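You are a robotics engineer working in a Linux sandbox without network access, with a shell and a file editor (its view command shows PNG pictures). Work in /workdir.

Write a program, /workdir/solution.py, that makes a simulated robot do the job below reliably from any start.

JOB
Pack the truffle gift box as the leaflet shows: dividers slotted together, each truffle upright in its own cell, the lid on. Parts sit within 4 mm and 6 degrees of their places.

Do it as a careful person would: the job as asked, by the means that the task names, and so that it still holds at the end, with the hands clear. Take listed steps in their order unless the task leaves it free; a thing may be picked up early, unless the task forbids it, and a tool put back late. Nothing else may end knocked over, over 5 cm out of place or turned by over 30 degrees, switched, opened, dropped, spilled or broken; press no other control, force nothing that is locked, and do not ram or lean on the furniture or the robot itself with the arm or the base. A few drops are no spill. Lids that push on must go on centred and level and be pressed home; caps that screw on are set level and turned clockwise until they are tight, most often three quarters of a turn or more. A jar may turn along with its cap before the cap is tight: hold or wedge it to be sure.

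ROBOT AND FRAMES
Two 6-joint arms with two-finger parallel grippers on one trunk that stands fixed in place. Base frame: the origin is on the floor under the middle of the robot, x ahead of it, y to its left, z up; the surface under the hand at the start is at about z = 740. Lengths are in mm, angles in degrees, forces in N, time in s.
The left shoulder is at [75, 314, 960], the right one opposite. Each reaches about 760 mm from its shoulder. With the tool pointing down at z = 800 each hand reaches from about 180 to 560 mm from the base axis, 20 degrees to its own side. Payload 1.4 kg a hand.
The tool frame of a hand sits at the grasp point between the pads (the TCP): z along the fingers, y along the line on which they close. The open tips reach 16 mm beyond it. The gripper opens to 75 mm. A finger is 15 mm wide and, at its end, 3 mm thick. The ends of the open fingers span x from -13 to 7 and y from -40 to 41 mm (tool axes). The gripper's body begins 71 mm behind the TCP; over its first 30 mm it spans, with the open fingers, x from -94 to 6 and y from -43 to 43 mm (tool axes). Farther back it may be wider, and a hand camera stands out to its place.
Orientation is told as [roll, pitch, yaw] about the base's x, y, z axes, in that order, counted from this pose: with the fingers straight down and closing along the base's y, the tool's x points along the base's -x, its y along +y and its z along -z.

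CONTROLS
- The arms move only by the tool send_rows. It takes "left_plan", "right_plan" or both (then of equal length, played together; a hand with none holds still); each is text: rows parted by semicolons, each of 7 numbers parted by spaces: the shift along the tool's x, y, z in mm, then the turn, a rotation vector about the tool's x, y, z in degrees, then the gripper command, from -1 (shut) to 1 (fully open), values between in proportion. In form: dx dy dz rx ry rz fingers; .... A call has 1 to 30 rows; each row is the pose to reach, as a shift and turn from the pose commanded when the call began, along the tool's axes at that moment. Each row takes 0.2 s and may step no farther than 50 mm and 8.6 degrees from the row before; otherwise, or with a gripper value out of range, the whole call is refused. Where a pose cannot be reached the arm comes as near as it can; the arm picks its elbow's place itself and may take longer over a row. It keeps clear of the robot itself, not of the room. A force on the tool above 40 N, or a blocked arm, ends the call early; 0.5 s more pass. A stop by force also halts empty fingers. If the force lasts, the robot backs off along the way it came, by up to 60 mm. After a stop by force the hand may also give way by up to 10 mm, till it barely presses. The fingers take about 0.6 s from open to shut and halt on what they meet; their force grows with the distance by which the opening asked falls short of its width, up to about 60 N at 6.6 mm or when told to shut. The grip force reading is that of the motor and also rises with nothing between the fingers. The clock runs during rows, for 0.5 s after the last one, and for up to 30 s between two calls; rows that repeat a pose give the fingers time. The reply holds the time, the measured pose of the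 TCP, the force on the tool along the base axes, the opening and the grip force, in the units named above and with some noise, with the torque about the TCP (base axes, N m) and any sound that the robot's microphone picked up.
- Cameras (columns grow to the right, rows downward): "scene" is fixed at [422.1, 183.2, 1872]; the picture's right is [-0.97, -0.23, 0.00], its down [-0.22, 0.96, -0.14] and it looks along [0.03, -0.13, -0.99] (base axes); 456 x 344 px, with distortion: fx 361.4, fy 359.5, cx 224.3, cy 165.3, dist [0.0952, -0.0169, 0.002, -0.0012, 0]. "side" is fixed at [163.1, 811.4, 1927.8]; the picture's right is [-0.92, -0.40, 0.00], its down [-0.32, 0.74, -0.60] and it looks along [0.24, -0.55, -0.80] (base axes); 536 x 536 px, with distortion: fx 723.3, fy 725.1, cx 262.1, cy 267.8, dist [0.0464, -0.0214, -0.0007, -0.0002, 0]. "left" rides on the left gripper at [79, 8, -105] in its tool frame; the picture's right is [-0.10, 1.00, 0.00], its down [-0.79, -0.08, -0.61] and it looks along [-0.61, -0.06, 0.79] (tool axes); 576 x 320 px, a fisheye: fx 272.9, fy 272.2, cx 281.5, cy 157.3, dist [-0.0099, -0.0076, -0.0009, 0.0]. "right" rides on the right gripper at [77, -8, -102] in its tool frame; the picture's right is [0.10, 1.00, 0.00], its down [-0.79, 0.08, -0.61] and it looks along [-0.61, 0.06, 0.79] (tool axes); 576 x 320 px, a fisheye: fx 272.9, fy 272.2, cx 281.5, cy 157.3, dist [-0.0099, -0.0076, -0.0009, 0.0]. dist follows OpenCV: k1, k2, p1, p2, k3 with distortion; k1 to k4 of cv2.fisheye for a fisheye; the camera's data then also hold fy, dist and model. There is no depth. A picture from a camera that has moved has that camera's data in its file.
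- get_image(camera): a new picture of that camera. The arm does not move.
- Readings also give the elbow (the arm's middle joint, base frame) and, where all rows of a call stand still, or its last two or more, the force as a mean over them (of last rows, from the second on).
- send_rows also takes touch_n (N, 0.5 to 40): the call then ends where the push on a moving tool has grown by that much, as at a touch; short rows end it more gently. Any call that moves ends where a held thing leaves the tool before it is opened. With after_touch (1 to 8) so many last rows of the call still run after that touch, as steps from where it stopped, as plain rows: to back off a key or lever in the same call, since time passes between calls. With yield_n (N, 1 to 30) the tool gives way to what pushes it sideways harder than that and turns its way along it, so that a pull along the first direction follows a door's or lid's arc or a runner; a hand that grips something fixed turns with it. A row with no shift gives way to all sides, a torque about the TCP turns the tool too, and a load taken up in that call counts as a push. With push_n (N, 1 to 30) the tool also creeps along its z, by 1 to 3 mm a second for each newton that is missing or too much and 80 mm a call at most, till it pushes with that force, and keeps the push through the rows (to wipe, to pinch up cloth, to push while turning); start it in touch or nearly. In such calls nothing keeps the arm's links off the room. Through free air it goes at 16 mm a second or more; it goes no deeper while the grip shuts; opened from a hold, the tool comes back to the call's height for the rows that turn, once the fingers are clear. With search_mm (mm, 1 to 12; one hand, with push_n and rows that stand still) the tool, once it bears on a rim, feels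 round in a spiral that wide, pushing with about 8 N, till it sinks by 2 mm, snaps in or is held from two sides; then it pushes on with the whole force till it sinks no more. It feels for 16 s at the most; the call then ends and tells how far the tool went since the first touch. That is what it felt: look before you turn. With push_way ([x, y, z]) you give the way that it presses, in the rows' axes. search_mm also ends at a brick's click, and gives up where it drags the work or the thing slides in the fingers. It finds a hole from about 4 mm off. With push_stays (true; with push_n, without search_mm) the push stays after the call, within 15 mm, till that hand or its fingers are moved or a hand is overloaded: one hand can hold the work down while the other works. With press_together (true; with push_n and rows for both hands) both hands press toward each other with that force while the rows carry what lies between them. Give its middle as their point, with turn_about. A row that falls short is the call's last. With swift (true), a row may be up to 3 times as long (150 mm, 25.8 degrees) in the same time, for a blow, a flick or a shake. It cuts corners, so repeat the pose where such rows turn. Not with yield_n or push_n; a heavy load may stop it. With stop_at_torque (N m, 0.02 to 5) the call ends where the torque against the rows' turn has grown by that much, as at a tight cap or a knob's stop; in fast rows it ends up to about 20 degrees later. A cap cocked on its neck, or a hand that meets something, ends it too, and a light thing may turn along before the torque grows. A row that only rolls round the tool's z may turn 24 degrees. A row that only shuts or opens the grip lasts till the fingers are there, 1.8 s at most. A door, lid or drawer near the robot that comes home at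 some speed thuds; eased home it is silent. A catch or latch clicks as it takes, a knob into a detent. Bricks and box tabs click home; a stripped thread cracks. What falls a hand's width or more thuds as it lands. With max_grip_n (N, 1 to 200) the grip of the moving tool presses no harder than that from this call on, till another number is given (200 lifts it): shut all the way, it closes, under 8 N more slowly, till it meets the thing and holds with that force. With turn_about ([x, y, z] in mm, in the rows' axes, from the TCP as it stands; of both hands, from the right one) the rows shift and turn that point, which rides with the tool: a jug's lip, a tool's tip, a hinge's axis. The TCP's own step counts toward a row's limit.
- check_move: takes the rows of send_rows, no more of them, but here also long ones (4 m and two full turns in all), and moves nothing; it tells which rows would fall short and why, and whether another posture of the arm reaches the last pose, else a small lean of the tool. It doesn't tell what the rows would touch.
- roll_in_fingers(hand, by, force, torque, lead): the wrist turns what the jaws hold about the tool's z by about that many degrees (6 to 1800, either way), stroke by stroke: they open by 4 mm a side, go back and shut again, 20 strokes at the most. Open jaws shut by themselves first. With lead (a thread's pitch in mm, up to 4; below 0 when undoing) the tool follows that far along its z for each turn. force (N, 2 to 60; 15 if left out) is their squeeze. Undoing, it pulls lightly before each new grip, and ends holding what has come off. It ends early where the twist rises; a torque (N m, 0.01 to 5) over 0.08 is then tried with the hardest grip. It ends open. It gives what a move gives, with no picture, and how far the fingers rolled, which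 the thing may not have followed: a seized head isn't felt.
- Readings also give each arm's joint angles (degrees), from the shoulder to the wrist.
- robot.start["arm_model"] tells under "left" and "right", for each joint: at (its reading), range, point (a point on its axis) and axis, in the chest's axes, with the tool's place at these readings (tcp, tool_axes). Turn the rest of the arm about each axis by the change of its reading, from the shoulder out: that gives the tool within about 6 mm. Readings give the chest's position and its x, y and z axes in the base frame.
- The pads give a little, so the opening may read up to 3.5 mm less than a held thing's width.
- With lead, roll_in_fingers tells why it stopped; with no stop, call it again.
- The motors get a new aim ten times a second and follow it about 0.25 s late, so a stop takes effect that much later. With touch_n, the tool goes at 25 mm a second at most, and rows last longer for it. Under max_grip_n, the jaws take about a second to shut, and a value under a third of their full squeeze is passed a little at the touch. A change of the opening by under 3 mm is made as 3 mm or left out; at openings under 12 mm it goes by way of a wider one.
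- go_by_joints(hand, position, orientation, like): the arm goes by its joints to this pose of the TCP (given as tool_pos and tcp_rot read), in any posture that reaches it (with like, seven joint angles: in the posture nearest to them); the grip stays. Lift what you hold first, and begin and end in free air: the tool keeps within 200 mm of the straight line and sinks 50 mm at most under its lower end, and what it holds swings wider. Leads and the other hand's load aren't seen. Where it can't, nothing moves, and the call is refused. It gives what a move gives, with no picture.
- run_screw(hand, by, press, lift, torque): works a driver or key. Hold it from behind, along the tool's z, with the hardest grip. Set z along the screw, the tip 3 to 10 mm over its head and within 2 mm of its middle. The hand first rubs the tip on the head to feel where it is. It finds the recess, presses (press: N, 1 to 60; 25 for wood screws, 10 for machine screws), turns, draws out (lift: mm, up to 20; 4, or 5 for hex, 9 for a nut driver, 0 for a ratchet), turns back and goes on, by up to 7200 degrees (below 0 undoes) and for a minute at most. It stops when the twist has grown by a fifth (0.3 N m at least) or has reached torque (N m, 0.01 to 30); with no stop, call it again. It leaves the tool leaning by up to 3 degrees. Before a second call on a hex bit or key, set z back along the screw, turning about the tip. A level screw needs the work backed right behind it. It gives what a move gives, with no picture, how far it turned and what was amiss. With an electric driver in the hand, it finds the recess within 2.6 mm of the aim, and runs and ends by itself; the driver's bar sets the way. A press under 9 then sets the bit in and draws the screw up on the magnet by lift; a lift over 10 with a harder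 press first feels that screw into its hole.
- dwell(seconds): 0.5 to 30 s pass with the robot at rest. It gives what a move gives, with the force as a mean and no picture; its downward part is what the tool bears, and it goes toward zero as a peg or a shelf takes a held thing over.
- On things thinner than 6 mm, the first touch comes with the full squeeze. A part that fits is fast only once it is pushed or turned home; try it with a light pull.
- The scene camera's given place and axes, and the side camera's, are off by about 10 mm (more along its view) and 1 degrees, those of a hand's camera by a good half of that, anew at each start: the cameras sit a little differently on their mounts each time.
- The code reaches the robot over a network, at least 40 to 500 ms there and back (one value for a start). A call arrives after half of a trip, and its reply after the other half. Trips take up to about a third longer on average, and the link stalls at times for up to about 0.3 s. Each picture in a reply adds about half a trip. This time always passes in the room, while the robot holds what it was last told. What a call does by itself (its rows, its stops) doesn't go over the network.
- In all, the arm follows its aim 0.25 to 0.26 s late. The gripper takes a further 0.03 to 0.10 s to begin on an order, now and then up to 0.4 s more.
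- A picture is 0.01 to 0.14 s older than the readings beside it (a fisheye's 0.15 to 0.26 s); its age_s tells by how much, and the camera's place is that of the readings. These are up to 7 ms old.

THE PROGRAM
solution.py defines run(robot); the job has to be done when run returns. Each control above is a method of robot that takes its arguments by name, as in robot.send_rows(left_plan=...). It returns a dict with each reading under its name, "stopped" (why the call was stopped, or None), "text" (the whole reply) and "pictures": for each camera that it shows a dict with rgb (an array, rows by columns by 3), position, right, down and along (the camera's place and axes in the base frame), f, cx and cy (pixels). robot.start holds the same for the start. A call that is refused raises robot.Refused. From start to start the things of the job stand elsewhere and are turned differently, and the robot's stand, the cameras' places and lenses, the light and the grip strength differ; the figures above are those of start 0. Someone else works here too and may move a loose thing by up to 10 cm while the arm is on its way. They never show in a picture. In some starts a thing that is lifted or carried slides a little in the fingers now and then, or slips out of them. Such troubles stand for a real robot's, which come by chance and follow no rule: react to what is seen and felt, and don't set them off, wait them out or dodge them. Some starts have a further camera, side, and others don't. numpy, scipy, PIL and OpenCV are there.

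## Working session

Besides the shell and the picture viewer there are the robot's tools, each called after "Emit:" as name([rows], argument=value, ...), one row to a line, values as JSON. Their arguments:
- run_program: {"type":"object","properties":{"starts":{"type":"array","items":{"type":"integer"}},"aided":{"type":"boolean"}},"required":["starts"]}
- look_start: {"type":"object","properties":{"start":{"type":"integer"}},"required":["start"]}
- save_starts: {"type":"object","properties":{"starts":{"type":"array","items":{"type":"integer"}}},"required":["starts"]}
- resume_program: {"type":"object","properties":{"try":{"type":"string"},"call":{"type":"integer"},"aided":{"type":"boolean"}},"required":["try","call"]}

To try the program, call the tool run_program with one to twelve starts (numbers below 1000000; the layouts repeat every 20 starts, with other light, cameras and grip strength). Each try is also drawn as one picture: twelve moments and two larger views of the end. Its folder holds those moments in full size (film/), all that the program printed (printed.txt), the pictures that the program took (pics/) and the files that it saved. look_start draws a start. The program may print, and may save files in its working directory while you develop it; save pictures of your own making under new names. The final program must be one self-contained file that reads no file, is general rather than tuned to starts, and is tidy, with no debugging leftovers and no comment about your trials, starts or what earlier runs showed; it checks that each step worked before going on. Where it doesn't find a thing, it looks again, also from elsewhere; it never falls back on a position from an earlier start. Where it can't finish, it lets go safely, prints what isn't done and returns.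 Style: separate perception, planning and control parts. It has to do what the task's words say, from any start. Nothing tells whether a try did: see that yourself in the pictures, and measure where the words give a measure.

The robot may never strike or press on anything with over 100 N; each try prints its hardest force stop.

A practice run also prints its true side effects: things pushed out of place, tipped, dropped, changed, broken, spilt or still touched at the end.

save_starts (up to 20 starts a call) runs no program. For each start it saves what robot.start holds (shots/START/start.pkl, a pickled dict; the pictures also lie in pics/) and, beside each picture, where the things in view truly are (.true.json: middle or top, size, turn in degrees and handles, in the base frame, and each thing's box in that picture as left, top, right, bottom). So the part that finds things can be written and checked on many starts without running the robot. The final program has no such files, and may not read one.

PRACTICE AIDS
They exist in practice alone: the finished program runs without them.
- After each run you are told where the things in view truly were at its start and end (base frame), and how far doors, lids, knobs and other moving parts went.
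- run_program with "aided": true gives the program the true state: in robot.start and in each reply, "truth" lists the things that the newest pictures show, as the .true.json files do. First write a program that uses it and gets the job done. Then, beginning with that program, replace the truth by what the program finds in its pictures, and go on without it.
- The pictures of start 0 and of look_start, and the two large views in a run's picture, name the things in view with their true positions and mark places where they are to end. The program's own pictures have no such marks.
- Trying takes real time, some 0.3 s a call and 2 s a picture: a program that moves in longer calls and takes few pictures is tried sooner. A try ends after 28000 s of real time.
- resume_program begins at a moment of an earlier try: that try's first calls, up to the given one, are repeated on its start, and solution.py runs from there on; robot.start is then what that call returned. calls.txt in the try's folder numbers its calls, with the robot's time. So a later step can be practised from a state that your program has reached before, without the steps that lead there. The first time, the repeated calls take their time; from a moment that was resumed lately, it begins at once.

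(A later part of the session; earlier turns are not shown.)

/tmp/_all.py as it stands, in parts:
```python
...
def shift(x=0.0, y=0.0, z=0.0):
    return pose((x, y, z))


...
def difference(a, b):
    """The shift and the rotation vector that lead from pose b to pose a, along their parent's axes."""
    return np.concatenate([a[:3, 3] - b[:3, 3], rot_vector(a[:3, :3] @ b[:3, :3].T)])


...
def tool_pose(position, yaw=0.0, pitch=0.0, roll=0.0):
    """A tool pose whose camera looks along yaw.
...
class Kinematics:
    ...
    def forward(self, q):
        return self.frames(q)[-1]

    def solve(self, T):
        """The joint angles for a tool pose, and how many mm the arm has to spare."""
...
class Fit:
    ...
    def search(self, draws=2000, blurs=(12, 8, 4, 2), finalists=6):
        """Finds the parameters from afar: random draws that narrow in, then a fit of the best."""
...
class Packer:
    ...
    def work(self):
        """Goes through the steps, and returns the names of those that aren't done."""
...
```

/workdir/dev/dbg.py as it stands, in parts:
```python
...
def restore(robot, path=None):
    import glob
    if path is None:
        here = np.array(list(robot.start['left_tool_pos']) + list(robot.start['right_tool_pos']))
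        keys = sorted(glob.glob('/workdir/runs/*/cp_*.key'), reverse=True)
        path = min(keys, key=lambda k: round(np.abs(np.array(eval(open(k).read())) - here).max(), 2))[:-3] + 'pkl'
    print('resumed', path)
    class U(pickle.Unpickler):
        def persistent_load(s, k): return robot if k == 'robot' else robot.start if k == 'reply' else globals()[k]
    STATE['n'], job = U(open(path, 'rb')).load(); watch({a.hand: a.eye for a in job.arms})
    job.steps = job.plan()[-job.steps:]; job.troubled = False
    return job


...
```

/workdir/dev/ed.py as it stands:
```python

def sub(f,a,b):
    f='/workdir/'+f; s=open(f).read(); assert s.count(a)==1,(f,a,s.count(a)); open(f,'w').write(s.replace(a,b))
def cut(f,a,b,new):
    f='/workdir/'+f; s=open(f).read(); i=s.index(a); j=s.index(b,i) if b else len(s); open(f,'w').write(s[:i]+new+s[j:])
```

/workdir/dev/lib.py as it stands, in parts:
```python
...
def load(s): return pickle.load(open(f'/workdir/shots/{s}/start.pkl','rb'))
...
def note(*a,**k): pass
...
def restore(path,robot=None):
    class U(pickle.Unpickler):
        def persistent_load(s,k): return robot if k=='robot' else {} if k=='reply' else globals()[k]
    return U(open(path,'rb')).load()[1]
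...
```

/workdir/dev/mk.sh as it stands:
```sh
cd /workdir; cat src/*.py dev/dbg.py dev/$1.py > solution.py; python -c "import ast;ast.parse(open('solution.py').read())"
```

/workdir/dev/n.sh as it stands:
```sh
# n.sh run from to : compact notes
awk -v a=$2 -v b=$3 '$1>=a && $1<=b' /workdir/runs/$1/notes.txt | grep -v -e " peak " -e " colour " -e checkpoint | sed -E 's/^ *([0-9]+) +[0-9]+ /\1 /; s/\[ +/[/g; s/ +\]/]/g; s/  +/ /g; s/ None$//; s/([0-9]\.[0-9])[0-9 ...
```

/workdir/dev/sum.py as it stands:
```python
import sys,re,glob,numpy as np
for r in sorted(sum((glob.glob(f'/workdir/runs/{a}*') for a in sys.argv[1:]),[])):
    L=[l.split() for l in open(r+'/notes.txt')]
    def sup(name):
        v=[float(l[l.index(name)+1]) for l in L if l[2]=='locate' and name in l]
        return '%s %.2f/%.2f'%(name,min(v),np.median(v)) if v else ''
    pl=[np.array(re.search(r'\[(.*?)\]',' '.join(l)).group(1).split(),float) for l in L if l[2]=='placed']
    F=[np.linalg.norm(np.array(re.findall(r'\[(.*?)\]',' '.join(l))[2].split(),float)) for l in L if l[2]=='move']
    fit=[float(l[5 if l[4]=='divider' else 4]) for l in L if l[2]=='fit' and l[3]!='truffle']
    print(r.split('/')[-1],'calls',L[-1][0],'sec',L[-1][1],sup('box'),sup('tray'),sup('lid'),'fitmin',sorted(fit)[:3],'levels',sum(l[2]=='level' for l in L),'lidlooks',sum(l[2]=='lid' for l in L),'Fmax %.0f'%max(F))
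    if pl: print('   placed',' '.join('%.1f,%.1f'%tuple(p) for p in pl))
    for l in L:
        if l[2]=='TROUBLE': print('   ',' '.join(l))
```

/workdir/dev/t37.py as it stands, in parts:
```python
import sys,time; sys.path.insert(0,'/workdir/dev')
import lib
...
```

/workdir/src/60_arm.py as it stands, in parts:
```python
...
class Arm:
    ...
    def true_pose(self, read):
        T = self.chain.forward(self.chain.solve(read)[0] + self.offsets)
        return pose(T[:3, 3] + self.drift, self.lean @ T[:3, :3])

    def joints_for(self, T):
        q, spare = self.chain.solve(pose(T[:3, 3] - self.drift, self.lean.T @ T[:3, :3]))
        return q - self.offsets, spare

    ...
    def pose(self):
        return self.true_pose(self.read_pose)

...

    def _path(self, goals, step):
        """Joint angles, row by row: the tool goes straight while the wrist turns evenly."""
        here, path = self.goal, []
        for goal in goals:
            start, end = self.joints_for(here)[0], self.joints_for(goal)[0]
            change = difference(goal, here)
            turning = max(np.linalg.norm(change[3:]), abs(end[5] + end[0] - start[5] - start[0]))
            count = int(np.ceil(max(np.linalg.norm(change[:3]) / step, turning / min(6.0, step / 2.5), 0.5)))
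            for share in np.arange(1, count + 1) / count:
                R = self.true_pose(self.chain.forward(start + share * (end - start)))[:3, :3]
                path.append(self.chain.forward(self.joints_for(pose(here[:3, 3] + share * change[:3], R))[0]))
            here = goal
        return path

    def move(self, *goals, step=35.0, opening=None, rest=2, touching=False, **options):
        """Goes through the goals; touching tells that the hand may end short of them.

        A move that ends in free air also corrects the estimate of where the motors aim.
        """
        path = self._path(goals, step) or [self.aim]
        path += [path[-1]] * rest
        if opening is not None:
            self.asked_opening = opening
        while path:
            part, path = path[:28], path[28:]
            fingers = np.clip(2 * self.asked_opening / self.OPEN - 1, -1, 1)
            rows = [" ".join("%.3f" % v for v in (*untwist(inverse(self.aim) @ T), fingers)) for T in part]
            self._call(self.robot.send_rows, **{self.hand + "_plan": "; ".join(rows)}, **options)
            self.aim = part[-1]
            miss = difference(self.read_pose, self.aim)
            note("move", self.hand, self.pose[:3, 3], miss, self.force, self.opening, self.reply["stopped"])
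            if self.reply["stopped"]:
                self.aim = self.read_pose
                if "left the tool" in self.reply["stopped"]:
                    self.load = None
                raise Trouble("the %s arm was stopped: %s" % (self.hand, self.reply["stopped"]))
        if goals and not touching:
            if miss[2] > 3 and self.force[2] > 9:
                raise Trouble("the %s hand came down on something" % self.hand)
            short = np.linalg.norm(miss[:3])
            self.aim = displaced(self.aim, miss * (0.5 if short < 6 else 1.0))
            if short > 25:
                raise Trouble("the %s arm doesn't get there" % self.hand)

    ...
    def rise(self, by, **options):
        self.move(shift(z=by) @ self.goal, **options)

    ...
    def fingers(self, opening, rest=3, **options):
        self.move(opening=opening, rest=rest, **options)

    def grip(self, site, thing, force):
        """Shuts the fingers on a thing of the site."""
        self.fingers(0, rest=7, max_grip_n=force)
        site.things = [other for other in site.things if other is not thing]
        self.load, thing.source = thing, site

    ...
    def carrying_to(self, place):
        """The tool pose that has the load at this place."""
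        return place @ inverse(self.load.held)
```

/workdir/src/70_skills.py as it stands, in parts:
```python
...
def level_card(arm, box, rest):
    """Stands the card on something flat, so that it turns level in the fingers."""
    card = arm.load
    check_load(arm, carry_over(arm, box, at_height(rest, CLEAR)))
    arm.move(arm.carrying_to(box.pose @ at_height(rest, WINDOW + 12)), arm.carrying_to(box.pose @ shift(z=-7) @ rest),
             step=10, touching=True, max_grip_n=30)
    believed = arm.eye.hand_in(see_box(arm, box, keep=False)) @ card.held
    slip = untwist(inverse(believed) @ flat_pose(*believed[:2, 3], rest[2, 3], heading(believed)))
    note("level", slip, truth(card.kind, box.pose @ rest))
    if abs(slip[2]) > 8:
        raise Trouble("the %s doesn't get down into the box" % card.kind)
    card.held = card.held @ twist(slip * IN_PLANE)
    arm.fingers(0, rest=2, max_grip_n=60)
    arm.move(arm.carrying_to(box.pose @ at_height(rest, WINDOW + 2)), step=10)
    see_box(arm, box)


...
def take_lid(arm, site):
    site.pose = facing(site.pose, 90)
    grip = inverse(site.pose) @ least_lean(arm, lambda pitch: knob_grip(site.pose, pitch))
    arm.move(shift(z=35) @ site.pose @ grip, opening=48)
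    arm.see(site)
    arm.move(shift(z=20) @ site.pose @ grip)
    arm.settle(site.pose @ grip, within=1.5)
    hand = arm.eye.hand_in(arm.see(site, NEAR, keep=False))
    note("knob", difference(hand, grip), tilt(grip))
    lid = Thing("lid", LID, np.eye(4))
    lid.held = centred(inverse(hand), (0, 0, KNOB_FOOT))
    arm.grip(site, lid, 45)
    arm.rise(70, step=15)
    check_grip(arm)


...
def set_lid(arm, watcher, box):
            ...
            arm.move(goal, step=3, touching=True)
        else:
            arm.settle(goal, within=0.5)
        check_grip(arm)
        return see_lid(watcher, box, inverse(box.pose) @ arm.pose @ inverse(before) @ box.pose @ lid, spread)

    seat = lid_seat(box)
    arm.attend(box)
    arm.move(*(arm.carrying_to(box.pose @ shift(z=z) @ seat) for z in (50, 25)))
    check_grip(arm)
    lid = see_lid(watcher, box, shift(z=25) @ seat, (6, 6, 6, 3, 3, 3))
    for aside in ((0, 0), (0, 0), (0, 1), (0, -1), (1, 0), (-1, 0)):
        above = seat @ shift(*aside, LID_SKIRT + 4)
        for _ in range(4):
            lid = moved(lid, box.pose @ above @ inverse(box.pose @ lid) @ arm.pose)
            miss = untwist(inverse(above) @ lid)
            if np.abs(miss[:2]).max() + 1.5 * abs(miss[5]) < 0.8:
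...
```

```bash
cd /workdir; python dev/sum.py 031 | cut -c1-220; grep -E " (level|offset|card|step|TROUBLE) " runs/031_start115/notes.txt | sed -n 14,50p | cut -c1-170
```

```text
031_start108 calls 567 sec 1242 box 0.59/0.88 tray 0.82/0.98 lid 0.93/0.97 fitmin [0.16, 0.19, 0.21] levels 5 lidlooks 6 Fmax 23
   placed -0.1,0.0 -0.5,0.2 -0.6,-0.1 -0.4,1.8 -0.2,-0.2 0.7,0.6 -0.4,-0.9 -1.4,1.2 -0.0,0.2 -0.3,0.1 -1.8,1.0 -0.0,0.2
    520 1093 TROUBLE put the lid on the right arm was stopped: stopped in row 15 (right hand): the arm was blocked; the commanded pose is now the measured one
031_start113 calls 632 sec 1459 box 0.59/0.83 tray 0.77/0.95 lid 0.92/0.93 fitmin [0.24, 0.26, 0.27] levels 6 lidlooks 8 Fmax 23
   placed -0.9,-0.9 -4.5,0.4 0.9,-0.7 0.7,0.5 -1.0,-0.2 1.6,0.5 -2.0,-2.3 1.2,0.6 -0.6,0.5 0.0,-0.1 -1.3,-0.7 -1.0,-1.2
031_start114 calls 527 sec 1145 box 0.71/0.84 tray 0.84/0.98 lid 0.90/0.95 fitmin [0.21, 0.23, 0.23] levels 5 lidlooks 4 Fmax 19
   placed 0.1,-0.6 1.0,-0.2 -0.6,-1.4 -1.1,1.3 1.4,-0.2 -1.8,0.3 0.1,1.2 -1.3,-0.3 -0.8,-0.6 -2.0,0.1 0.3,-0.1 -0.6,0.5
031_start115 calls 655 sec 1817 box 0.79/0.92 tray 0.87/0.95  fitmin [0.17, 0.18, 0.22] levels 33 lidlooks 0 Fmax 12
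    262 616 TROUBLE place a short divider the short divider doesn't go home
    358 921 TROUBLE place a short divider the short divider doesn't go home
    458 1226 TROUBLE place a short divider the short divider doesn't go home
    558 1532 TROUBLE place a short divider the short divider doesn't go home
    648 1801 TROUBLE place a short divider the short divider doesn't go home
031_start116 calls 580 sec 1215 box 0.49/0.86 tray 0.86/0.99 lid 0.86/0.88 fitmin [0.16, 0.18, 0.25] levels 6 lidlooks 7 Fmax 21
   placed 1.8,-0.2 -4.6,0.1 1.5,-0.3 0.7,0.8 0.2,0.3 -0.2,0.0 -0.4,0.9 0.3,0.8 -1.9,0.1 -1.0,-0.4 0.2,-0.1 0.4,1.0
031_start117 calls 627 sec 1334 box 0.70/0.85 tray 0.79/0.97 lid 0.86/0.86 fitmin [0.12, 0.19, 0.2] levels 6 lidlooks 7 Fmax 19
   placed -0.4,-0.2 -2.6,0.7 0.6,-0.6 2.2,0.4 0.0,0.2 1.1,-0.3 0.1,-1.2 0.6,0.4 -1.4,-0.2 -0.2,0.0 -2.8,2.1 -0.0,0.3
031_start118 calls 557 sec 1174 box 0.70/0.86 tray 0.82/0.95 lid 0.92/0.94 fitmin [0.15, 0.19, 0.22] levels 5 lidlooks 5 Fmax 22
   placed 1.0,-1.1 2.3,-0.3 -0.4,0.9 -0.3,-0.8 1.0,1.1 -1.3,0.2 0.1,0.9 -0.6,-0.1 -0.6,0.3 -0.8,1.0 -0.6,0.7 0.2,-0.4
    515 1056 TROUBLE put the lid on the right arm was stopped: stopped in row 14 (right hand): the arm was blocked; the commanded pose is now the measured one
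031_start119 calls 570 sec 1374 box 0.69/0.86 tray 0.76/0.97 lid 0.91/0.94 fitmin [0.16, 0.2, 0.2] levels 5 lidlooks 7 Fmax 21
   placed -0.0,-1.1 0.9,0.1 -0.5,-0.5 -2.0,-0.6 0.5,0.6 -0.6,-0.3 0.2,0.7 -2.5,1.2 -0.1,-0.1 -0.2,0.8 -0.5,0.8 -2.0,0.9
 104  206 level [-0.   -0.    0.46  0.29 -0.21 -0.  ] [(388, 17, 756, -63, 0)]
 109  219 offset [ 0.55 -0.07  4.02 -0.15 -0.16  0.82] [(408, 17, 759, -87, 0)] [(387, 16, 784, -86, 0)]
 111  223 offset [-0.05  0.12 -1.05 -0.32  0.12  0.05] [(408, 17, 759, -87, 0)] [(388, 16, 779, -87, 0)]
 121  242 offset [-0.29 -0.42  0.05 -0.13  0.19 -0.02] [(408, 17, 759, -87, 0)] [(387, 17, 756, -87, 0)]
 123  246 step place a short divider
 141  283 card -0.25 57.73 60.13
 143  289 level [-0.    0.    0.09 -0.28 -0.03  0.  ] [(409, 18, 778, -132, 0)]
 148  304 offset [ 0.42  1.27  2.83 -0.36  0.14  0.1 ] [(408, 17, 759, -87, 0)] [(409, 19, 783, -177, 0)]
 150  308 offset [-0.5  -1.33 -1.07 -0.3   0.15 -0.11] [(408, 17, 759, -87, 0)] [(408, 16, 779, -177, 0)]
 152  312 offset [ 0.9  -0.27  2.05 -0.12 -0.05 -0.16] [(408, 17, 759, -87, 0)] [(410, 17, 782, -178, 0)]
 154  315 offset [ 0.29 -0.72 -2.56  0.08 -0.26 -0.16] [(408, 17, 759, -87, 0)] [(409, 16, 778, -178, 0)]
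 164  336 offset [ 0.61 -0.25  0.29  0.27 -0.08 -0.15] [(408, 17, 759, -87, 0)] [(409, 17, 756, -178, 0)]
 166  340 step place a short divider
 178  363 card -2.50 58.97 50.98
 180  368 level [ 0.01  0.    0.78 -0.28  0.4  -0.  ] [(409, 17, 756, -178, 0)]
 185  385 offset [-1.65  1.03  8.04  0.15  0.31  0.86] [(408, 17, 759, -87, 0)] [(409, -24, 789, -177, 1)]
 187  390 offset [ 0.16 -0.13  1.81  0.14  0.27 -0.24] [(408, 17, 759, -87, 0)] [(409, -25, 783, -178, 7)]
 189  394 offset [ 0.48 -0.16 24.11  0.24  0.16 -0.28] [(408, 17, 759, -87, 0)] [(409, -25, 781, -178, 8)]
 192  405 card 0.75 42.64 47.51
 194  411 level [ 0.01  0.   -1.96  0.08 -0.35 -0.  ] [(409, 17, 756, -177, 0)]
 199  428 offset [-2.08  3.98  3.43  0.49  0.27  1.1 ] [(408, 17, 759, -87, 0)] [(406, -21, 787, -176, 5)]
 201  433 offset [ 0.31  1.49  1.89  0.07  0.12 -0.03] [(408, 17, 759, -87, 0)] [(408, -23, 785, -177, 5)]
 203  437 offset [ 0.58 -0.47  1.43  0.21  0.27 -0.35] [(408, 17, 759, -87, 0)] [(408, -25, 785, -178, 5)]
 205  442 offset [ 0.66 -0.53 25.32  0.32  0.29 -0.39] [(408, 17, 759, -87, 0)] [(408, -25, 784, -178, 6)]
 208  452 card -1.00 45.39 45.06
 210  458 level [ 0.   -0.    0.12  0.11  0.18  0.  ] [(409, 17, 756, -177, 0)]
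 215  473 offset [-1.39  3.63  3.49  0.2   0.43  1.18] [(408, 17, 759, -87, 0)] [(407, -22, 787, -176, 5)]
 217  477 offset [ 0.6  -0.1   1.11  0.12  0.26 -0.03] [(408, 17, 759, -87, 0)] [(409, -26, 784, -177, 5)]
 219  482 offset [ 0.67 -1.15 25.09  0.17  0.19 -0.1 ] [(408, 17, 759, -87, 0)] [(409, -26, 784, -177, 6)]
 222  493 card -0.50 47.94 45.96
 224  499 level [-0.   -0.   -0.03 -0.    0.32 -0.  ] [(408, 18, 756, -177, 0)]
 229  515 offset [-0.59  5.91  4.08  0.63  0.21  1.47] [(408, 17, 759, -87, 0)] [(407, -18, 787, -176, 5)]
 231  520 offset [-1.07 -0.11  0.78  0.3   0.5  -0.21] [(408, 17, 759, -87, 0)] [(407, -24, 784, -178, 6)]
 233  524 offset [-0.96  0.87 25.14  0.3   0.48 -0.25] [(408, 17, 759, -87, 0)] [(407, -24, 784, -178, 6)]
 236  535 card -0.25 50.72 44.98
 238  541 level [ 0.   -0.    0.08  0.08  0.31  0.  ] [(408, 18, 756, -177, 0)]
 243  558 offset [-2.28  3.41  4.19  0.42  0.03  1.08] [(408, 17, 759, -87, 0)] [(406, -23, 787, -176, 5)]
```

```bash
cd /workdir; for r in 108 118; do n=$(grep TROUBLE runs/031_start$r/notes.txt | awk '{print $1}'); sh dev/n.sh 031_start$r $((n-7)) $((n+6)) 170; echo; done
```

```text
513 move right [649. -294.0 802.3] [-0.7 -0.5 -0.4 0.3 0.3 0.1] [0.1 0. 1.2] 47.90
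514 move right [650.8 -292.6 783.4] [1.1 0.7 0.3 0.1 -0.3 -0.0] [-9.8 -0.4 1.7] 47.90
515 locate right lid 0.9 [1.6 -0.3 0.2 0.3 -0.0 -0.0]
515 knob [-1.1 -0.5 0.4 -0.5 -0.0 -0.3] 148.00
516 move right [651.4 -292.4 784.1] [1.1 0.6 0.8 0.0 -0.1 -0.] [-2.1 -0.3 1.6] 22.60
517 move right [645.3 -290.9 847.5] [-5.0 2. -5.1 0.0 1.2 0.1] [8.6 0.7 -1.] 22.60
518 move left [391.6 196.4 865.6] [-2.4 1.2 0.6 0.0 -0.0 0.5] [-3.6 1.3 -0.3] 74.90
519 locate left box 0.9 [-2.1 1.0 0.0 3.9 -0.2 0.0]
520 move right [400.2 -5.8 823.7] [-1.9 -18.1 -5.6 -4.5 -0.2 -0.9] [-4. -5.4 -2.] 23.8 stopped in row 15 (right hand): the arm was blocked; the commanded pose is now the 
520 TROUBLE put the lid on the right arm was stopped: stopped in row 15 (right hand): the arm was blocked; the commanded pose is now the measured one
521 move left [278.3 309.4 871.1] [-1.6 -0.5 1.1 -0.2 -0.3 0.1] [3.3 -0.1 -0.8] 74.90
522 move right [283.1 -304.2 860.7] [3.0 5.5 -9.8 1.1 -1.7 -0.4] [1.8 0. -2.1] 22.60

508 move right [647.7 -286.6 803.8] [0.1 1.1 0.7 0.0 0.1 0.4] [3.9 0.7 1.9] 47.90
509 move right [648.2 -287.4 783.1] [0.7 0.3 -0.0 0.0 -0.4 0.2] [-6.8 0.2 0.5] 47.90
510 locate right lid 0.9 [-0.3 0.0 -0.1 0.6 -0.0 -0.0]
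510 knob [0.9 -0.6 1.2 -0.5 0.0 0.3] 150.00
511 move right [647.8 -287.0 782.9] [-0.0 0.5 -0.2 0.1 -0.1 -0.1] [-3.2 -0.2 -0.1] 22.80
512 move right [639.9 -288.5 844.4] [-7.5 -0.9 -7.9 -0.0 1.8 -0.2] [7.5 0.7 -1.7] 22.80
513 move left [397.2 195.4 866.1] [-0.4 0.1 1.1 0.0 0.0 0.5] [-3.5 0.9 -0.3] 74.90
514 locate left box 0.9 [1.3 -0.3 0.3 4.3 -0.7 0.0]
515 move right [408.8 -6.3 827.9] [3.7 -17.8 -3.1 -3.8 -1.0 -0.8] [-2.6 -3.1 -2.7] 23.8 stopped in row 14 (right hand): the arm was blocked; the commanded pose is now the
515 TROUBLE put the lid on the right arm was stopped: stopped in row 14 (right hand): the arm was blocked; the commanded pose is now the measured one
516 move left [279.6 307.8 870.0] [-0.3 -2.2 0.1 -0.3 -0.2 0.4] [1.2 -0.2 0.6] 74.90
517 move right [285.6 -302.9 861.4] [5.5 6.8 -9.0 1.3 -2.1 -0.2] [2.6 0.2 -1.5] 22.80
520 move left [346.3 62.7 851.9] [-0.0 0.0 1.9 0.1 0.1 0.2] [-0.2 0.2 1.5] 74.90
521 locate left box 0.7 [141.6 16.7 -2.1 -3.6 0.2 -0.4]
```

```bash
cd /workdir; python - <<'E'
import pickle
for r,a,b in (('108',514,560),('118',509,550)):
    L=pickle.load(open(f'runs/031_start{r}/log.pkl','rb')); last=None
    for e in L:
        if a<=e['n']<=b:
            s=[(t['name'][:8],*[int(v) for v in t['centre']],int(t['yaw']),t['tilt']) for t in e['truth'] or [] if 'lid' in t['name'] or 'box' in t['name']]
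            if s!=last: print(r,e['n'],e['cam'],s)
            last=s
E
sh dev/n.sh 031_start118 517 540 150 | grep -v in_hand; for r in 113 114 116 117 119; do n=$(grep " knob " runs/031_start$r/notes.txt | awk '{print $1}'); sh dev/n.sh 031_start$r $((n+5)) $((n+5)) 150|head -1; done
```

```text
108 515 right [('gift box', 407, 19, 759, -92, 0)]
108 523 right [('gift box', 393, 168, 759, -96, 0)]
108 539 left [('gift box', 400, 23, 759, -90, 0)]
118 510 right [('gift box', 410, 21, 759, -89, 0)]
118 518 right [('gift box', 391, 163, 759, -91, 0)]
118 532 left [('gift box', 399, 33, 759, -91, 0)]
517 move right [285.6 -302.9 861.4] [5.5 6.8 -9.0 1.3 -2.1 -0.2] [2.6 0.2 -1.5] 22.80
520 move left [346.3 62.7 851.9] [-0.0 0.0 1.9 0.1 0.1 0.2] [-0.2 0.2 1.5] 74.90
521 locate left box 0.7 [141.6 16.7 -2.1 -3.6 0.2 -0.4]
522 move left [389.0 238.6 829.5] [1.1 -0.7 -0.6 0.0 0.1 -0.2] [-1.6 0.4 -0.8] 38.80
523 locate left box 0.8 [2.3 1. 0. 2.9 -0.2 0.3]
524 move left [385.9 241.9 803.1] [-1.0 0.2 -0.0 0.1 0.1 0.2] [1.1 -0.4 0.] 15.00
525 locate left box 0.7 [0.5 -0.3 0.1 0.1 -0.0 0.1]
526 move left [387.0 242.4 786.9] [-0.1 0.2 1.6 0.0 0.3 0.1] [-0.4 -0.4 1.4] 15.00
527 move left [386.6 241.8 785.7] [-0.5 -0.4 0.5 -0.0 0.1 -0.2] [1.9 0.6 1.7] 4.90
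528 move left [393.5 106.1 785.9] [-1.5 10.1 -0.5 2.6 -0.2 -0.4] [-2.3 4.5 3.7] 5.20
529 move left [393.3 102.1 785.6] [-1.7 6.1 -0.8 1.6 0.2 -0.0] [-2.8 3.2 2.4] 14.30
530 move left [392.4 103.6 833.8] [-0.8 1.5 -1.7 0.0 -0.2 -0.0] [0.8 -1.5 -1.4] 14.30
531 move left [338.5 62.5 849.5] [-0.5 0.5 -0.5 0.5 0.1 0.3] [1.6 -1.6 -0.2] 74.50
532 locate left box 0.8 [11.8 2.1 -1.0 -1.6 0.5 0.2]
533 move left [280.4 311.3 869.5] [0.4 1.3 -0.4 -0.1 -0.1 -0.1] [-0.1 -0.1 0.4] 74.50
534 move left [388.1 208.2 864.6] [0.4 1.4 -0.4 0.0 0.2 0.1] [-1.7 -0.6 0.9] 74.50
535 locate left box 0.8 [1.6 0.4 0.2 2.1 -0.5 -0.1]
536 move right [391.9 23.9 834.7] [-2.6 0.4 3.5 0.5 1.0 0.3] [1.1 1.6 0.5] 22.80
537 locate left box 0.7 [-0. -0.3 0.3 -0. 0.0 -0.0]
537 lid [4.6 8.9 60.8 1.6 0.9 -1.5] [(399, 33, 759, -91, 0)] []
538 move right [399.4 18.1 818.1] [-0.6 -0.5 1.3 -0.0 0.2 -0.1] [0.1 1.6 0.2] 22.80
539 move right [398.9 18.5 817.5] [-1.1 -0.2 0.7 -0.0 0.2 -0.1] [0.5 -0.2 0.7] 22.80
540 move right [399.3 18.4 817.0] [-0.7 -0.2 0.2 -0.0 0.2 -0.1] [-1. 0.2 0.5] 22.80
602 locate left box 0.8 [0.0 0.0 -0.0 0.1 0.0 -0.]
510 move right [415.1 15.5 829.8] [-0.6 2.1 0.6 -0.0 0.1 -0.1] [-0.2 0.3 0.3] 22.60
547 locate left box 0.9 [0.0 -0. -0.0 0.2 0.0 0.]
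595 move right [405.8 17.1 828.6] [3.0 -0.4 -2.4 -0.4 0.4 -0.0] [-1.7 -1.6 0.1] 22.60
537 locate left box 0.9 [-0.0 0.0 -0.0 0.1 0.0 0.0]
```

```bash
cd /workdir; python - <<'E'
import pickle
L=pickle.load(open(f'runs/031_start115/log.pkl','rb')); last=None
for e in L:
    if 175<=e['n']<=232:
        s=[(*[int(v) for v in t['centre']],int(t['yaw']),t['tilt']) for t in e['truth'] or [] if 'short' in t['name'] and t['centre'][2]>765]
        print(e['n'],s,end=' | ')
E
echo; sh dev/n.sh 031_start115 178 199 130 | grep -E "move"; python -c "
import pickle
L=pickle.load(open('/workdir/runs/031_start115/log.pkl','rb'))
print([ (e['n'],e['read']['right_grip_force']) for e in L if 175<e['n']<200])"
```

```text
178 [(409, 16, 828, -132, 1)] | 180 [(409, 15, 778, -133, 0)] | 183 [(409, 16, 785, -133, 1)] | 185 [(409, -24, 789, -177, 1)] | 187 [(409, -25, 783, -178, 7)] | 189 [(409, -25, 781, -178, 8)] | 192 [(409, 13, 828, -134, 8)] | 194 [(408, 15, 781, -133, 5)] | 197 [(407, 15, 785, -132, 5)] | 199 [(406, -21, 787, -176, 5)] | 201 [(408, -23, 785, -177, 5)] | 203 [(408, -25, 785, -178, 5)] | 205 [(408, -25, 784, -178, 6)] | 208 [(408, 14, 828, -133, 6)] | 210 [(409, 15, 781, -133, 5)] | 213 [(408, 16, 788, -132, 5)] | 215 [(407, -22, 787, -176, 5)] | 217 [(409, -26, 784, -177, 5)] | 219 [(409, -26, 784, -177, 6)] | 222 [(407, 12, 829, -133, 6)] | 224 [(408, 15, 781, -132, 5)] | 227 [(406, 14, 787, -132, 5)] | 229 [(407, -18, 787, -176, 5)] | 231 [(407, -24, 784, -178, 6)] | 
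179 move right [409.5 18.9 793.7] [-2.3 -0.1 5.0 0.3 -0.0 0.] [-2.3 -2.6 5.] 1.60
181 move right [410.0 18.9 793.7] [-1.8 -0.1 5.0 0.1 0.1 -0.1] [-3.4 -4.3 5.9] 1.60
182 move right [410.1 19.1 802.2] [-1.5 0.2 -0.5 -0.1 0.1 -0.1] [2.4 2. -0.8] 1.60
184 move right [410.9 -22.5 803.1] [-1.8 -0.9 5.7 0.0 0.2 0.5] [1.4 1.3 7.7] 1.60
186 move right [411.5 -23.0 798.3] [-2.2 -0.4 7.2 0.1 0.5 0.4] [-1.4 -2. 9.1] 1.60
188 move right [411.5 -23.3 796.8] [-2.2 -0.7 8.1 0.2 0.4 0.3] [0.9 -0.9 8.7] 1.60
190 move right [411.3 -22.4 841.8] [0.1 0.7 -1.0 0.3 0.0 -0.0] [0.2 -0.2 -2.5] 1.60
191 move right [410.0 16.7 845.7] [1.0 -1.8 2.9 0.1 -0.7 -0.7] [-4.4 -3.9 -1.] 1.60
193 move right [408.3 18.3 795.0] [-0.7 -1.3 7.2 -0.3 0.0 -0.2] [-1.8 -0.4 11.2] 1.60
195 move right [408.2 19.4 794.9] [-0.8 -0.2 7.1 -0.2 -0.0 -0.1] [1. -0.1 11.7] 1.60
196 move right [408.5 19.3 801.9] [-0.6 -0.4 -2.8 -0.1 -0.1 -0.0] [0. -0.2 -2.2] 1.60
198 move right [409.5 -20.0 801.2] [-1.7 0.9 1.9 0.3 0.3 0.6] [1. 0.5 0.6] 1.60
[(178, 31.3), (180, 31.2), (183, 60.2), (185, 60.2), (187, 60.0), (189, 60.3), (192, 60.1), (194, 31.7), (197, 59.7), (199, 60.9)]
```

```bash
cd /workdir; for r in 031_start108 031_start113 031_start114 031_start116 031_start117 031_start118 031_start119 028_start106 028_start110; do n=$(grep " knob " runs/$r/notes.txt | head -1| awk '{print $1}'); echo $r $(grep " knob " runs/$r/notes.txt | head -1 | awk '{print $NF}'); sh dev/n.sh $r $((n+2)) $((n+7)) 120| grep "move right" | head -2; done; grep -E "^(51[5-9]|52[0-3]) " runs/031_start108/calls.txt; python - <<'E'
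import pickle,cv2,numpy as np
L=pickle.load(open(f'runs/031_start108/log.pkl','rb'))
ims=[]
for e in L:
    if 515<=e['n']<=526:
        print(e['n'],e['cam'],e['read']['right_joint angles'],e['read']['right_elbow'])
        im=e['pic']['rgb'][...,::-1]
        if e['cam'] in('left','right'): im=im[::-1,::-1]
        ims.append(cv2.resize(im,(576,344 if e['cam']=='scene' else 320) if e['cam']!='side' else (344,344)))
H=344;ims=[cv2.copyMakeBorder(i,0,H-i.shape[0],0,576-i.shape[1],0) for i in ims][:4]
while len(ims)<4: ims.append(ims[0]*0)
cv2.imwrite('/tmp/a.png',np.vstack([np.hstack(ims[:2]),np.hstack(ims[2:])]))
E
```

```text
031_start108 148.00
517 move right [645.3 -290.9 847.5] [-5.0 2. -5.1 0.0 1.2 0.1] [8.6 0.7 -1.] 22.60
520 move right [400.2 -5.8 823.7] [-1.9 -18.1 -5.6 -4.5 -0.2 -0.9] [-4. -5.4 -2.] 23.8 stopped in row 15 (right hand): t
031_start113 152.00
599 move right [642.1 -280.3 846.4] [-0.8 0.8 -5.6 -0.0 0.5 0.0] [1.1 -0.1 -2.1] 22.80
603 move right [409.5 12.3 831.4] [-0.7 -0.6 3.5 -0.1 0.2 0.5] [-0.5 0.2 1.7] 22.80
031_start114 154.00
507 move right [638.5 -275.0 853.8] [-0.5 -0.5 0.6 0.0 -0.2 -0.2] [-8.2 -0.7 -1.2] 22.60
510 move right [415.1 15.5 829.8] [-0.6 2.1 0.6 -0.0 0.1 -0.1] [-0.2 0.3 0.3] 22.60
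031_start116 154.00
544 move right [640.0 -267.1 853.1] [-0.0 -0.8 -0.2 -0.0 0.3 -0.1] [-9. -0.8 -1.7] 22.60
548 move right [401.5 13.1 832.2] [-4.5 -1.2 2.3 0.1 0.7 0.4] [-0.3 -0.7 0.7] 22.60
031_start117 154.00
592 move right [636.8 -263.2 850.5] [-0.4 1.3 -2.8 0.0 -0.1 -0.3] [-7.6 -0.8 -1.6] 22.60
595 move right [405.8 17.1 828.6] [3.0 -0.4 -2.4 -0.4 0.4 -0.0] [-1.7 -1.6 0.1] 22.60
031_start118 150.00
512 move right [639.9 -288.5 844.4] [-7.5 -0.9 -7.9 -0.0 1.8 -0.2] [7.5 0.7 -1.7] 22.80
515 move right [408.8 -6.3 827.9] [3.7 -17.8 -3.1 -3.8 -1.0 -0.8] [-2.6 -3.1 -2.7] 23.8 stopped in row 14 (right hand): 
031_start119 154.00
534 move right [639.9 -272.4 853.1] [0.5 -1.6 0.1 -0.0 0.0 -0.2] [-6. 0.1 -0.1] 22.80
538 move right [399.2 14.2 828.7] [-1.0 0.9 0.0 -0.1 0.5 0.4] [-0.3 0.4 1.2] 22.80
028_start106 154.00
562 move right [635.8 -274.1 857.0] [0.0 0.9 4.6 -0.1 -0.2 -0.0] [-5.8 -0.9 -1.6] 22.80
565 move right [412.5 19.3 827.8] [0.7 1.1 0.8 0.1 0.1 -0.1] [-0.2 0.4 0.4] 22.80
028_start110 152.00
496 move right [642.5 -276.9 848.8] [-1.2 0.4 -4.6 0.0 0.4 -0.1] [-0.4 0.2 -2.3] 22.60
499 move right [396.2 15.4 831.8] [-1.0 1.3 0.8 -0.2 0.4 0.0] [-0.3 -0.9 0.6] 22.60
515 800.2 s get_image
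516 803.9 s send_rows
517 806.0 s send_rows
518 808.0 s send_rows
519 808.2 s get_image
520 813.0 s send_rows
521 815.3 s send_rows
522 818.6 s send_rows
523 818.8 s get_image
515 right [2.2, 71.5, 0.0, 40.7, 41.0, 91.1, 3.9] [330.0, -289.8, 1043.9]
519 left [2.4, 71.3, 0.0, 26.4, 57.1, 91.1, 3.9] [330.0, -289.0, 1044.9]
523 right [0.8, 8.6, 0.0, 123.8, 51.6, 87.9, 3.3] [119.0, -298.9, 1221.0]
524 scene [0.8, 8.6, 0.0, 123.8, 51.6, 87.9, 3.3] [119.0, -298.9, 1221.0]
525 side [0.8, 8.6, 0.0, 123.8, 51.6, 87.9, 3.3] [119.0, -298.9, 1221.0]
526 scene [0.8, 8.6, 0.0, 123.8, 51.6, 87.9, 3.3] [119.0, -298.9, 1221.0]
```

View /tmp/a.png

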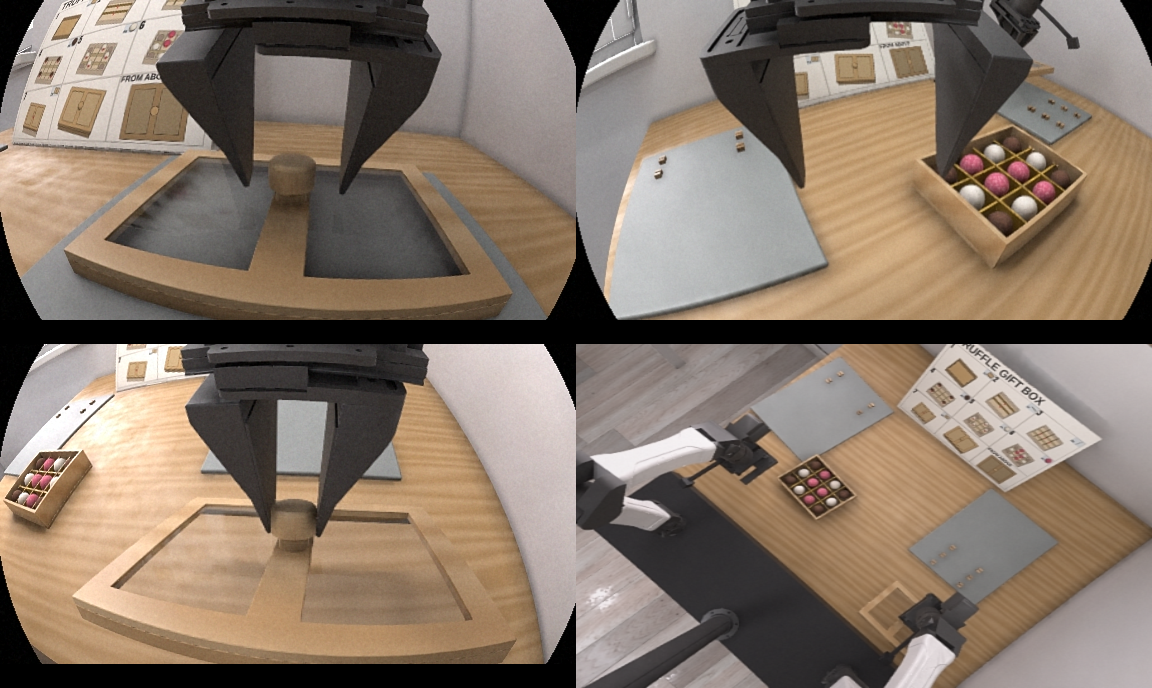

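```bash
cd /workdir; python - <<'E'
import glob,re,numpy as np
for r in sorted(glob.glob('runs/0[23][81]_*')):
    if '021' in r or '115' in r: continue
    out=[];cur=None
    for l in open(r+'/notes.txt'):
        p=l.split()
        if p[2]=='level': cur=[];out.append(cur)
        if p[2]=='offset':
            v=np.array(re.search(r'\[(.*?)\]',l).group(1).split(),float); t=re.findall(r'\((.*?)\)',l)
            cur.append((v[2],t[-1].split(',')[-1].strip() if len(t)>1 else '?'))
    print(r[-3:],' | '.join(' '.join('%.0f%s'%(z,'' if t in '01' else '/t'+t) for z,t in c) for c in out))
E
```

```text
106 2 -0 -0 | 3 -3 -0 | 3 0 1 -4 0 | 4 -0 -1 0 | 5 1 -0
109 
110 3 -1 -0 | 3 1 -0 | 3 -0 0 | 3 -1 -0 | 3 1 -0
112 2 -0 0 | 3 1 0 | 3 1 0 | 4 -1 1 0 | 9 3/t6 0/t8 0/t8 0/t8 25/t8 | 2/t7 -0/t7 23/t7 | 4/t8 -1/t7 -1/t6 -1/t6 2/t6
108 5 -2 2 0 0 | 4 -1 1 0 | 4 -2 0 | 5 -1 0 | 2 0 -0
113 2 2 -0 | 2 1 1 | 4 1 -1 0 | 3 3 -3 3 0 9 | 3 1 -0 | 3 -0 -0 0 -2 0
114 4 1 0 | 2 -1 0 | 3 -1 0 | 3 -1 0 | 3 1 0
116 3 -3 4 -0 0 | 3 -0 -0 | 4 -0 0 | 5 0 9 | 4 -0 -0 | 4 1 0
117 3 -3 3 -1 1 -0 | 3 1 -0 | 4 -0 11 | 2 1 2 1 | 5 -2 -0 1 1 0 | 4 -2 0 -2 0
118 2 0 -0 | 0 2 -1 2 -1 -0 | 2 -1 0 | 3 -0 -0 -0 | 5 -1 -0
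119 1 1 0 0 -0 | 2 -2 -0 | 3 -0 0 | 2 -0 -0 | 4 2 -0
```

```bash
cd /workdir; cat > /tmp/p.py <<'E'
import sys; sys.path.insert(0,'/workdir/dev')
from ed import *
sub('src/70_skills.py','''arm.carrying_to(box.pose @ shift(z=-7) @ rest),
             step=10, touching=True, max_grip_n=30)''','''arm.carrying_to(box.pose @ shift(z=-8) @ rest),
             step=10, touching=True, max_grip_n=8)''')
sub('src/70_skills.py','so that it turns level in the fingers."""','so that it turns level in a light grip."""')
cut('src/60_arm.py','    def _path(','    def move(','''    def _path(self, goals, step):
        """Poses as read, row by row: the tool goes straight while the wrist turns evenly.

        A nearly straight elbow has to bend fast for a small step, which makes the arm sway; there the rows are shorter.
        """
        here, path, shares = self.goal, [], np.linspace(0, 1, 13)
        for goal in goals:
            start, end = self.joints_for(here)[0], self.joints_for(goal)[0]
            change = difference(goal, here)

            def joints_at(share):
                R = self.true_pose(self.chain.forward(start + share * (end - start)))[:3, :3]
                return self.joints_for(pose(here[:3, 3] + share * change[:3], R))[0]

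            turning = max(np.linalg.norm(change[3:]), abs(end[5] + end[0] - start[5] - start[0]))
            plain = max(np.linalg.norm(change[:3]) / step, turning / min(6.0, step / 2.5), 0.5)
            bending = np.abs(np.diff([joints_at(share)[2] for share in shares])) / 10
            rows = np.cumsum([0, *np.maximum(plain * shares[1], bending)])
            ends = np.linspace(0, rows[-1], int(np.ceil(rows[-1])) + 1)[1:]
            path += [self.chain.forward(joints_at(share)) for share in np.interp(ends, rows, shares)]
            here = goal
        return path

''')
sub('src/70_skills.py','''    arm.grip(site, lid, 45)
    arm.rise(70, step=15)
''','''    arm.grip(site, lid, 45)
    arm.move(shift(z=22) @ arm.goal, shift(-130, 0, 100) @ arm.goal, step=15)
''')
sub('src/70_skills.py','for z in (50, 25)))','for z in (75, 25)), step=25)')
E
python /tmp/p.py; cat > dev/e13.py <<'E'


def main(robot):
    job = restore(robot); job.steps = job.steps[:NSTEPS]
    print('undone', job.work())


NSTEPS = 2
E
sed -i 's/job.steps = job.plan()\[-job.steps:\]/job.steps = job.plan()[-job.steps:]/' dev/dbg.py; sh dev/mk.sh e13; grep checkpoint runs/031_start115/notes.txt | tail -2; grep checkpoint runs/031_start108/notes.txt | tail -1;  grep checkpoint runs/031_start118/notes.txt | tail -1
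python - <<'E'
import sys,time; sys.path.insert(0,'/workdir/dev')
from lib import *
job=restore('/workdir/runs/031_start108/cp_01.pkl'); arm=job.right
for g in ([tool_pose((640,-290,800),0,30)],[tool_pose((400,0,850),45,10)],[shift(1)@arm.goal]):
    t=time.time(); p=arm._path(g,35.); print(len(p),round(time.time()-t,3),np.array([arm.chain.solve(T)[0][2] for T in p]).round())
E
```

```text
 123  246 checkpoint 19 call 123
 166  340 checkpoint 18 call 166
 507 1058 checkpoint 01 call 507
 501 1018 checkpoint 01 call 501
12 0.015 [103.  98.  93.  88.  82.  76.  69.  62.  53.  44.  35.  25.]
10 0.011 [105. 102.  98.  93.  87.  81.  73.  64.  55.  45.]
1 0.006 [108.]
```

```bash
cd /workdir; cat >> dev/e13.py <<'E'


def checkpoint(job): note('step', job.steps[0][0])
E
sh dev/mk.sh e13
```

```text
(no output)
```

Emit:
resume_program(try="031_start115", call=166, aided=true)

```text
start 115: the program ran to its end; ended at 541 s after 186 calls; force stops 0; side effects: none; picture: runs/032_start115/film.png
truly, at the start (base frame, mm): gift box middle [576.0, 33.0, 759.0], turned -86.0 degrees; long divider middle [658.0, 350.0, 759.0], turned -90.0 degrees; long divider middle [698.0, 350.0, 759.0], turned -90.0 degrees; short divider middle [448.0, -275.0, 759.0], turned -90.0 degrees; short divider middle [483.0, -275.0, 759.0], turned -90.0 degrees; short divider middle [518.0, -275.0, 759.0], turned -90.0 degrees; carob truffle middle [468.0, 437.0, 763.0], turned -90.0 degrees; carob truffle middle [468.0, 379.0, 763.0], turned -90.0 degrees; carob truffle middle [468.0, 321.0, 763.0], turned -90.0 degrees; carob truffle middle [468.0, 263.0, 763.0], turned -90.0 degrees; coconut truffle middle [528.0, 437.0, 763.0], turned -90.0 degrees; coconut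 truffle middle [528.0, 379.0, 763.0], turned -90.0 degrees; coconut truffle middle [528.0, 321.0, 763.0], turned -90.0 degrees; coconut truffle middle [528.0, 263.0, 763.0], turned -90.0 degrees; raspberry truffle middle [588.0, 437.0, 763.0], turned -90.0 degrees; raspberry truffle middle [588.0, 379.0, 763.0], turned -90.0 degrees
truly, at the end (base frame, mm): gift box middle [412.0, 20.0, 759.0], turned -87.0 degrees; long divider middle [433.0, 21.0, 756.0], turned -87.0 degrees; long divider middle [390.0, 19.0, 756.0], turned -87.0 degrees; short divider middle [412.0, 20.0, 756.0], turned -177.0 degrees; short divider middle [414.0, -22.0, 756.0], turned -178.0 degrees; short divider middle [409.0, 63.0, 756.0], turned -177.0 degrees; carob truffle middle [355.0, 438.0, 763.0], turned -91.0 degrees; carob truffle middle [354.0, 380.0, 763.0], turned -91.0 degrees; carob truffle middle [352.0, 322.0, 763.0], turned -91.0 degrees; carob truffle middle [351.0, 264.0, 763.0], turned -91.0 degrees; coconut truffle middle [415.0, 436.0, 763.0], turned -91.0 degrees; coconut truffle middle [414.0, 378.0, 763.0], turned -91.0 degrees; coconut truffle middle [412.0, 320.0, 763.0], turned -91.0 degrees; coconut truffle middle [411.0, 262.0, 763.0], turned -91.0 degrees; raspberry truffle middle [475.0, 435.0, 763.0], turned -91.0 degrees; raspberry truffle middle [474.0, 377.0, 763.0], turned -91.0 degrees
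resumed /workdir/runs/031_start115/cp_18.pkl
Trouble (place a short divider): the short divider doesn't go home
undone []
```

```bash
cd /workdir; cat > dev/cardlog.py <<'E'
import pickle,sys,re
r=sys.argv[1]; a,b=int(sys.argv[2]),int(sys.argv[3])
L={e['n']:e for e in pickle.load(open(f'/workdir/runs/{r}/log.pkl','rb'))}
for l in open(f'/workdir/runs/{r}/notes.txt'):
    p=l.split(); n=int(p[0])
    if not a<=n<=b: continue
    v=[x.split() for x in re.findall(r'\[(.*?)\]',l)]
    if p[2]=='move': print(n,'mv z%.0f dz%.0f F%.0f'%(float(v[0][2]),float(v[1][2]),float(v[2][2])),end=' ')
    if p[2] in('level','offset','card'):
        s=[(*[int(v) for v in t['centre']],int(t['yaw']),t['tilt']) for t in L[n]['truth'] or [] if 'short' in t['name'] and t['centre'][2]>760]
        print('|',n,p[2],*(['%.1f'%float(x) for x in v[0]] if v else p[3:4]),s,'g%.0f'%L[n]['read']['right_grip_force'])
    if p[2] in('TROUBLE','step'): print('\n',l.strip())
E
python dev/cardlog.py 032_start115 176 260
```

```text
176 mv z847 dz3 F-0 | 177 card 0.00 [(407, 20, 829, -132, 1)] g30
178 mv z796 dz7 F10 | 179 level 0.0 -0.0 -0.1 -0.2 -0.1 0.0 [(410, 18, 778, -132, 0)] g9
180 mv z796 dz7 F10 181 mv z803 dz-2 F-2 183 mv z801 dz2 F-1 | 184 offset 1.2 0.0 3.8 -0.1 0.3 0.3 [(412, -25, 784, -177, 0)] g60
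185 mv z800 dz3 F-1 | 186 offset -0.3 -1.4 0.5 -0.2 0.2 -0.1 [(411, -26, 781, -177, 0)] g60
187 mv z800 dz4 F0 | 188 offset 0.9 -0.3 1.2 0.2 -0.3 -0.3 [(412, -25, 782, -178, 0)] g60
189 mv z797 dz4 F2 190 mv z793 dz3 F0 191 mv z791 dz3 F0 192 mv z787 dz3 F2 193 mv z786 dz4 F1 194 mv z783 dz4 F2 195 mv z780 dz5 F1 196 mv z776 dz4 F2 197 mv z775 dz5 F4 | 198 offset 0.5 -0.5 0.2 0.2 -0.2 -0.4 [] g60
199 mv z774 dz4 F2 200 mv z819 dz-0 F-2 
 200  384 step place a short divider
201 mv z825 dz3 F1 203 mv z792 dz1 F-0 205 mv z778 dz1 F2 206 mv z775 dz-2 F-1 207 mv z776 dz-1 F-1 208 mv z776 dz-1 F-3 209 mv z778 dz1 F-1 210 mv z788 dz-0 F-1 211 mv z848 dz-0 F-1 212 mv z842 dz-1 F-0 | 213 card -0.50 [(403, 19, 824, 138, 0)] g31
214 mv z793 dz6 F6 | 215 level 0.0 0.0 0.3 -0.4 0.1 -0.0 [(410, 20, 778, 137, 0)] g8
216 mv z793 dz6 F8 217 mv z803 dz0 F-2 219 mv z804 dz7 F7 | 220 offset 3.1 -3.0 8.6 -0.5 -0.7 -0.4 [(410, 56, 789, -178, 1)] g60
221 mv z800 dz10 F11 | 222 offset 0.0 -3.3 3.4 -0.8 -0.4 0.0 [(410, 56, 784, -177, 6)] g60
223 mv z798 dz11 F13 | 224 offset -0.4 -3.1 0.8 -0.7 -0.1 -0.0 [(410, 57, 781, -177, 8)] g60
225 mv z798 dz11 F11 | 226 offset -0.5 -2.8 0.8 -0.3 0.3 -0.1 [(410, 57, 781, -177, 8)] g60
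227 mv z798 dz12 F13 | 228 offset -0.5 -2.6 0.8 -0.3 0.4 -0.1 [(410, 57, 781, -177, 8)] g60
229 mv z797 dz14 F15 | 230 offset -0.5 -2.5 25.3 -0.3 0.4 -0.1 [(410, 57, 781, -177, 8)] g60
231 mv z842 dz-0 F-1 232 mv z844 dz2 F-1 | 233 card 1.00 [(411, 20, 826, 138, 8)] g60
234 mv z794 dz7 F4 | 235 level 0.0 -0.0 -0.9 -0.4 -0.0 0.0 [(411, 16, 779, 138, 2)] g10
236 mv z793 dz6 F4 237 mv z802 dz-1 F-2 239 mv z803 dz5 F4 | 240 offset 1.6 -1.4 5.8 -0.4 -1.1 -0.6 [(410, 59, 787, -178, 3)] g60
241 mv z802 dz9 F11 | 242 offset 1.0 -1.8 5.4 -0.7 -0.8 0.1 [(410, 59, 787, -177, 3)] g60
243 mv z799 dz10 F12 | 244 offset 0.2 -1.5 1.1 -0.6 -0.2 0.0 [(410, 59, 783, -177, 7)] g60
245 mv z798 dz10 F11 | 246 offset -0.0 -1.1 -0.5 -0.1 0.2 -0.1 [(410, 59, 781, -178, 8)] g60
247 mv z797 dz9 F12 | 248 offset -0.1 -0.6 -1.1 0.1 0.3 -0.1 [(410, 60, 781, -177, 9)] g60
249 mv z795 dz11 F12 | 250 offset -0.2 -0.3 22.3 0.2 0.2 -0.0 [(411, 60, 780, -177, 10)] g60
251 mv z842 dz-1 F-2 252 mv z844 dz1 F-1 | 253 card 1.75 [(410, 19, 827, 138, 10)] g60
254 mv z794 dz7 F5 | 255 level -0.0 -0.0 -0.7 -0.3 0.1 -0.0 [(413, 16, 780, 138, 4)] g10
256 mv z794 dz6 F4 257 mv z804 dz0 F-2 259 mv z802 dz3 F1 | 260 offset 0.8 -0.5 3.2 -0.2 -0.4 -0.5 [(409, 59, 786, -178, 4)] g60
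```

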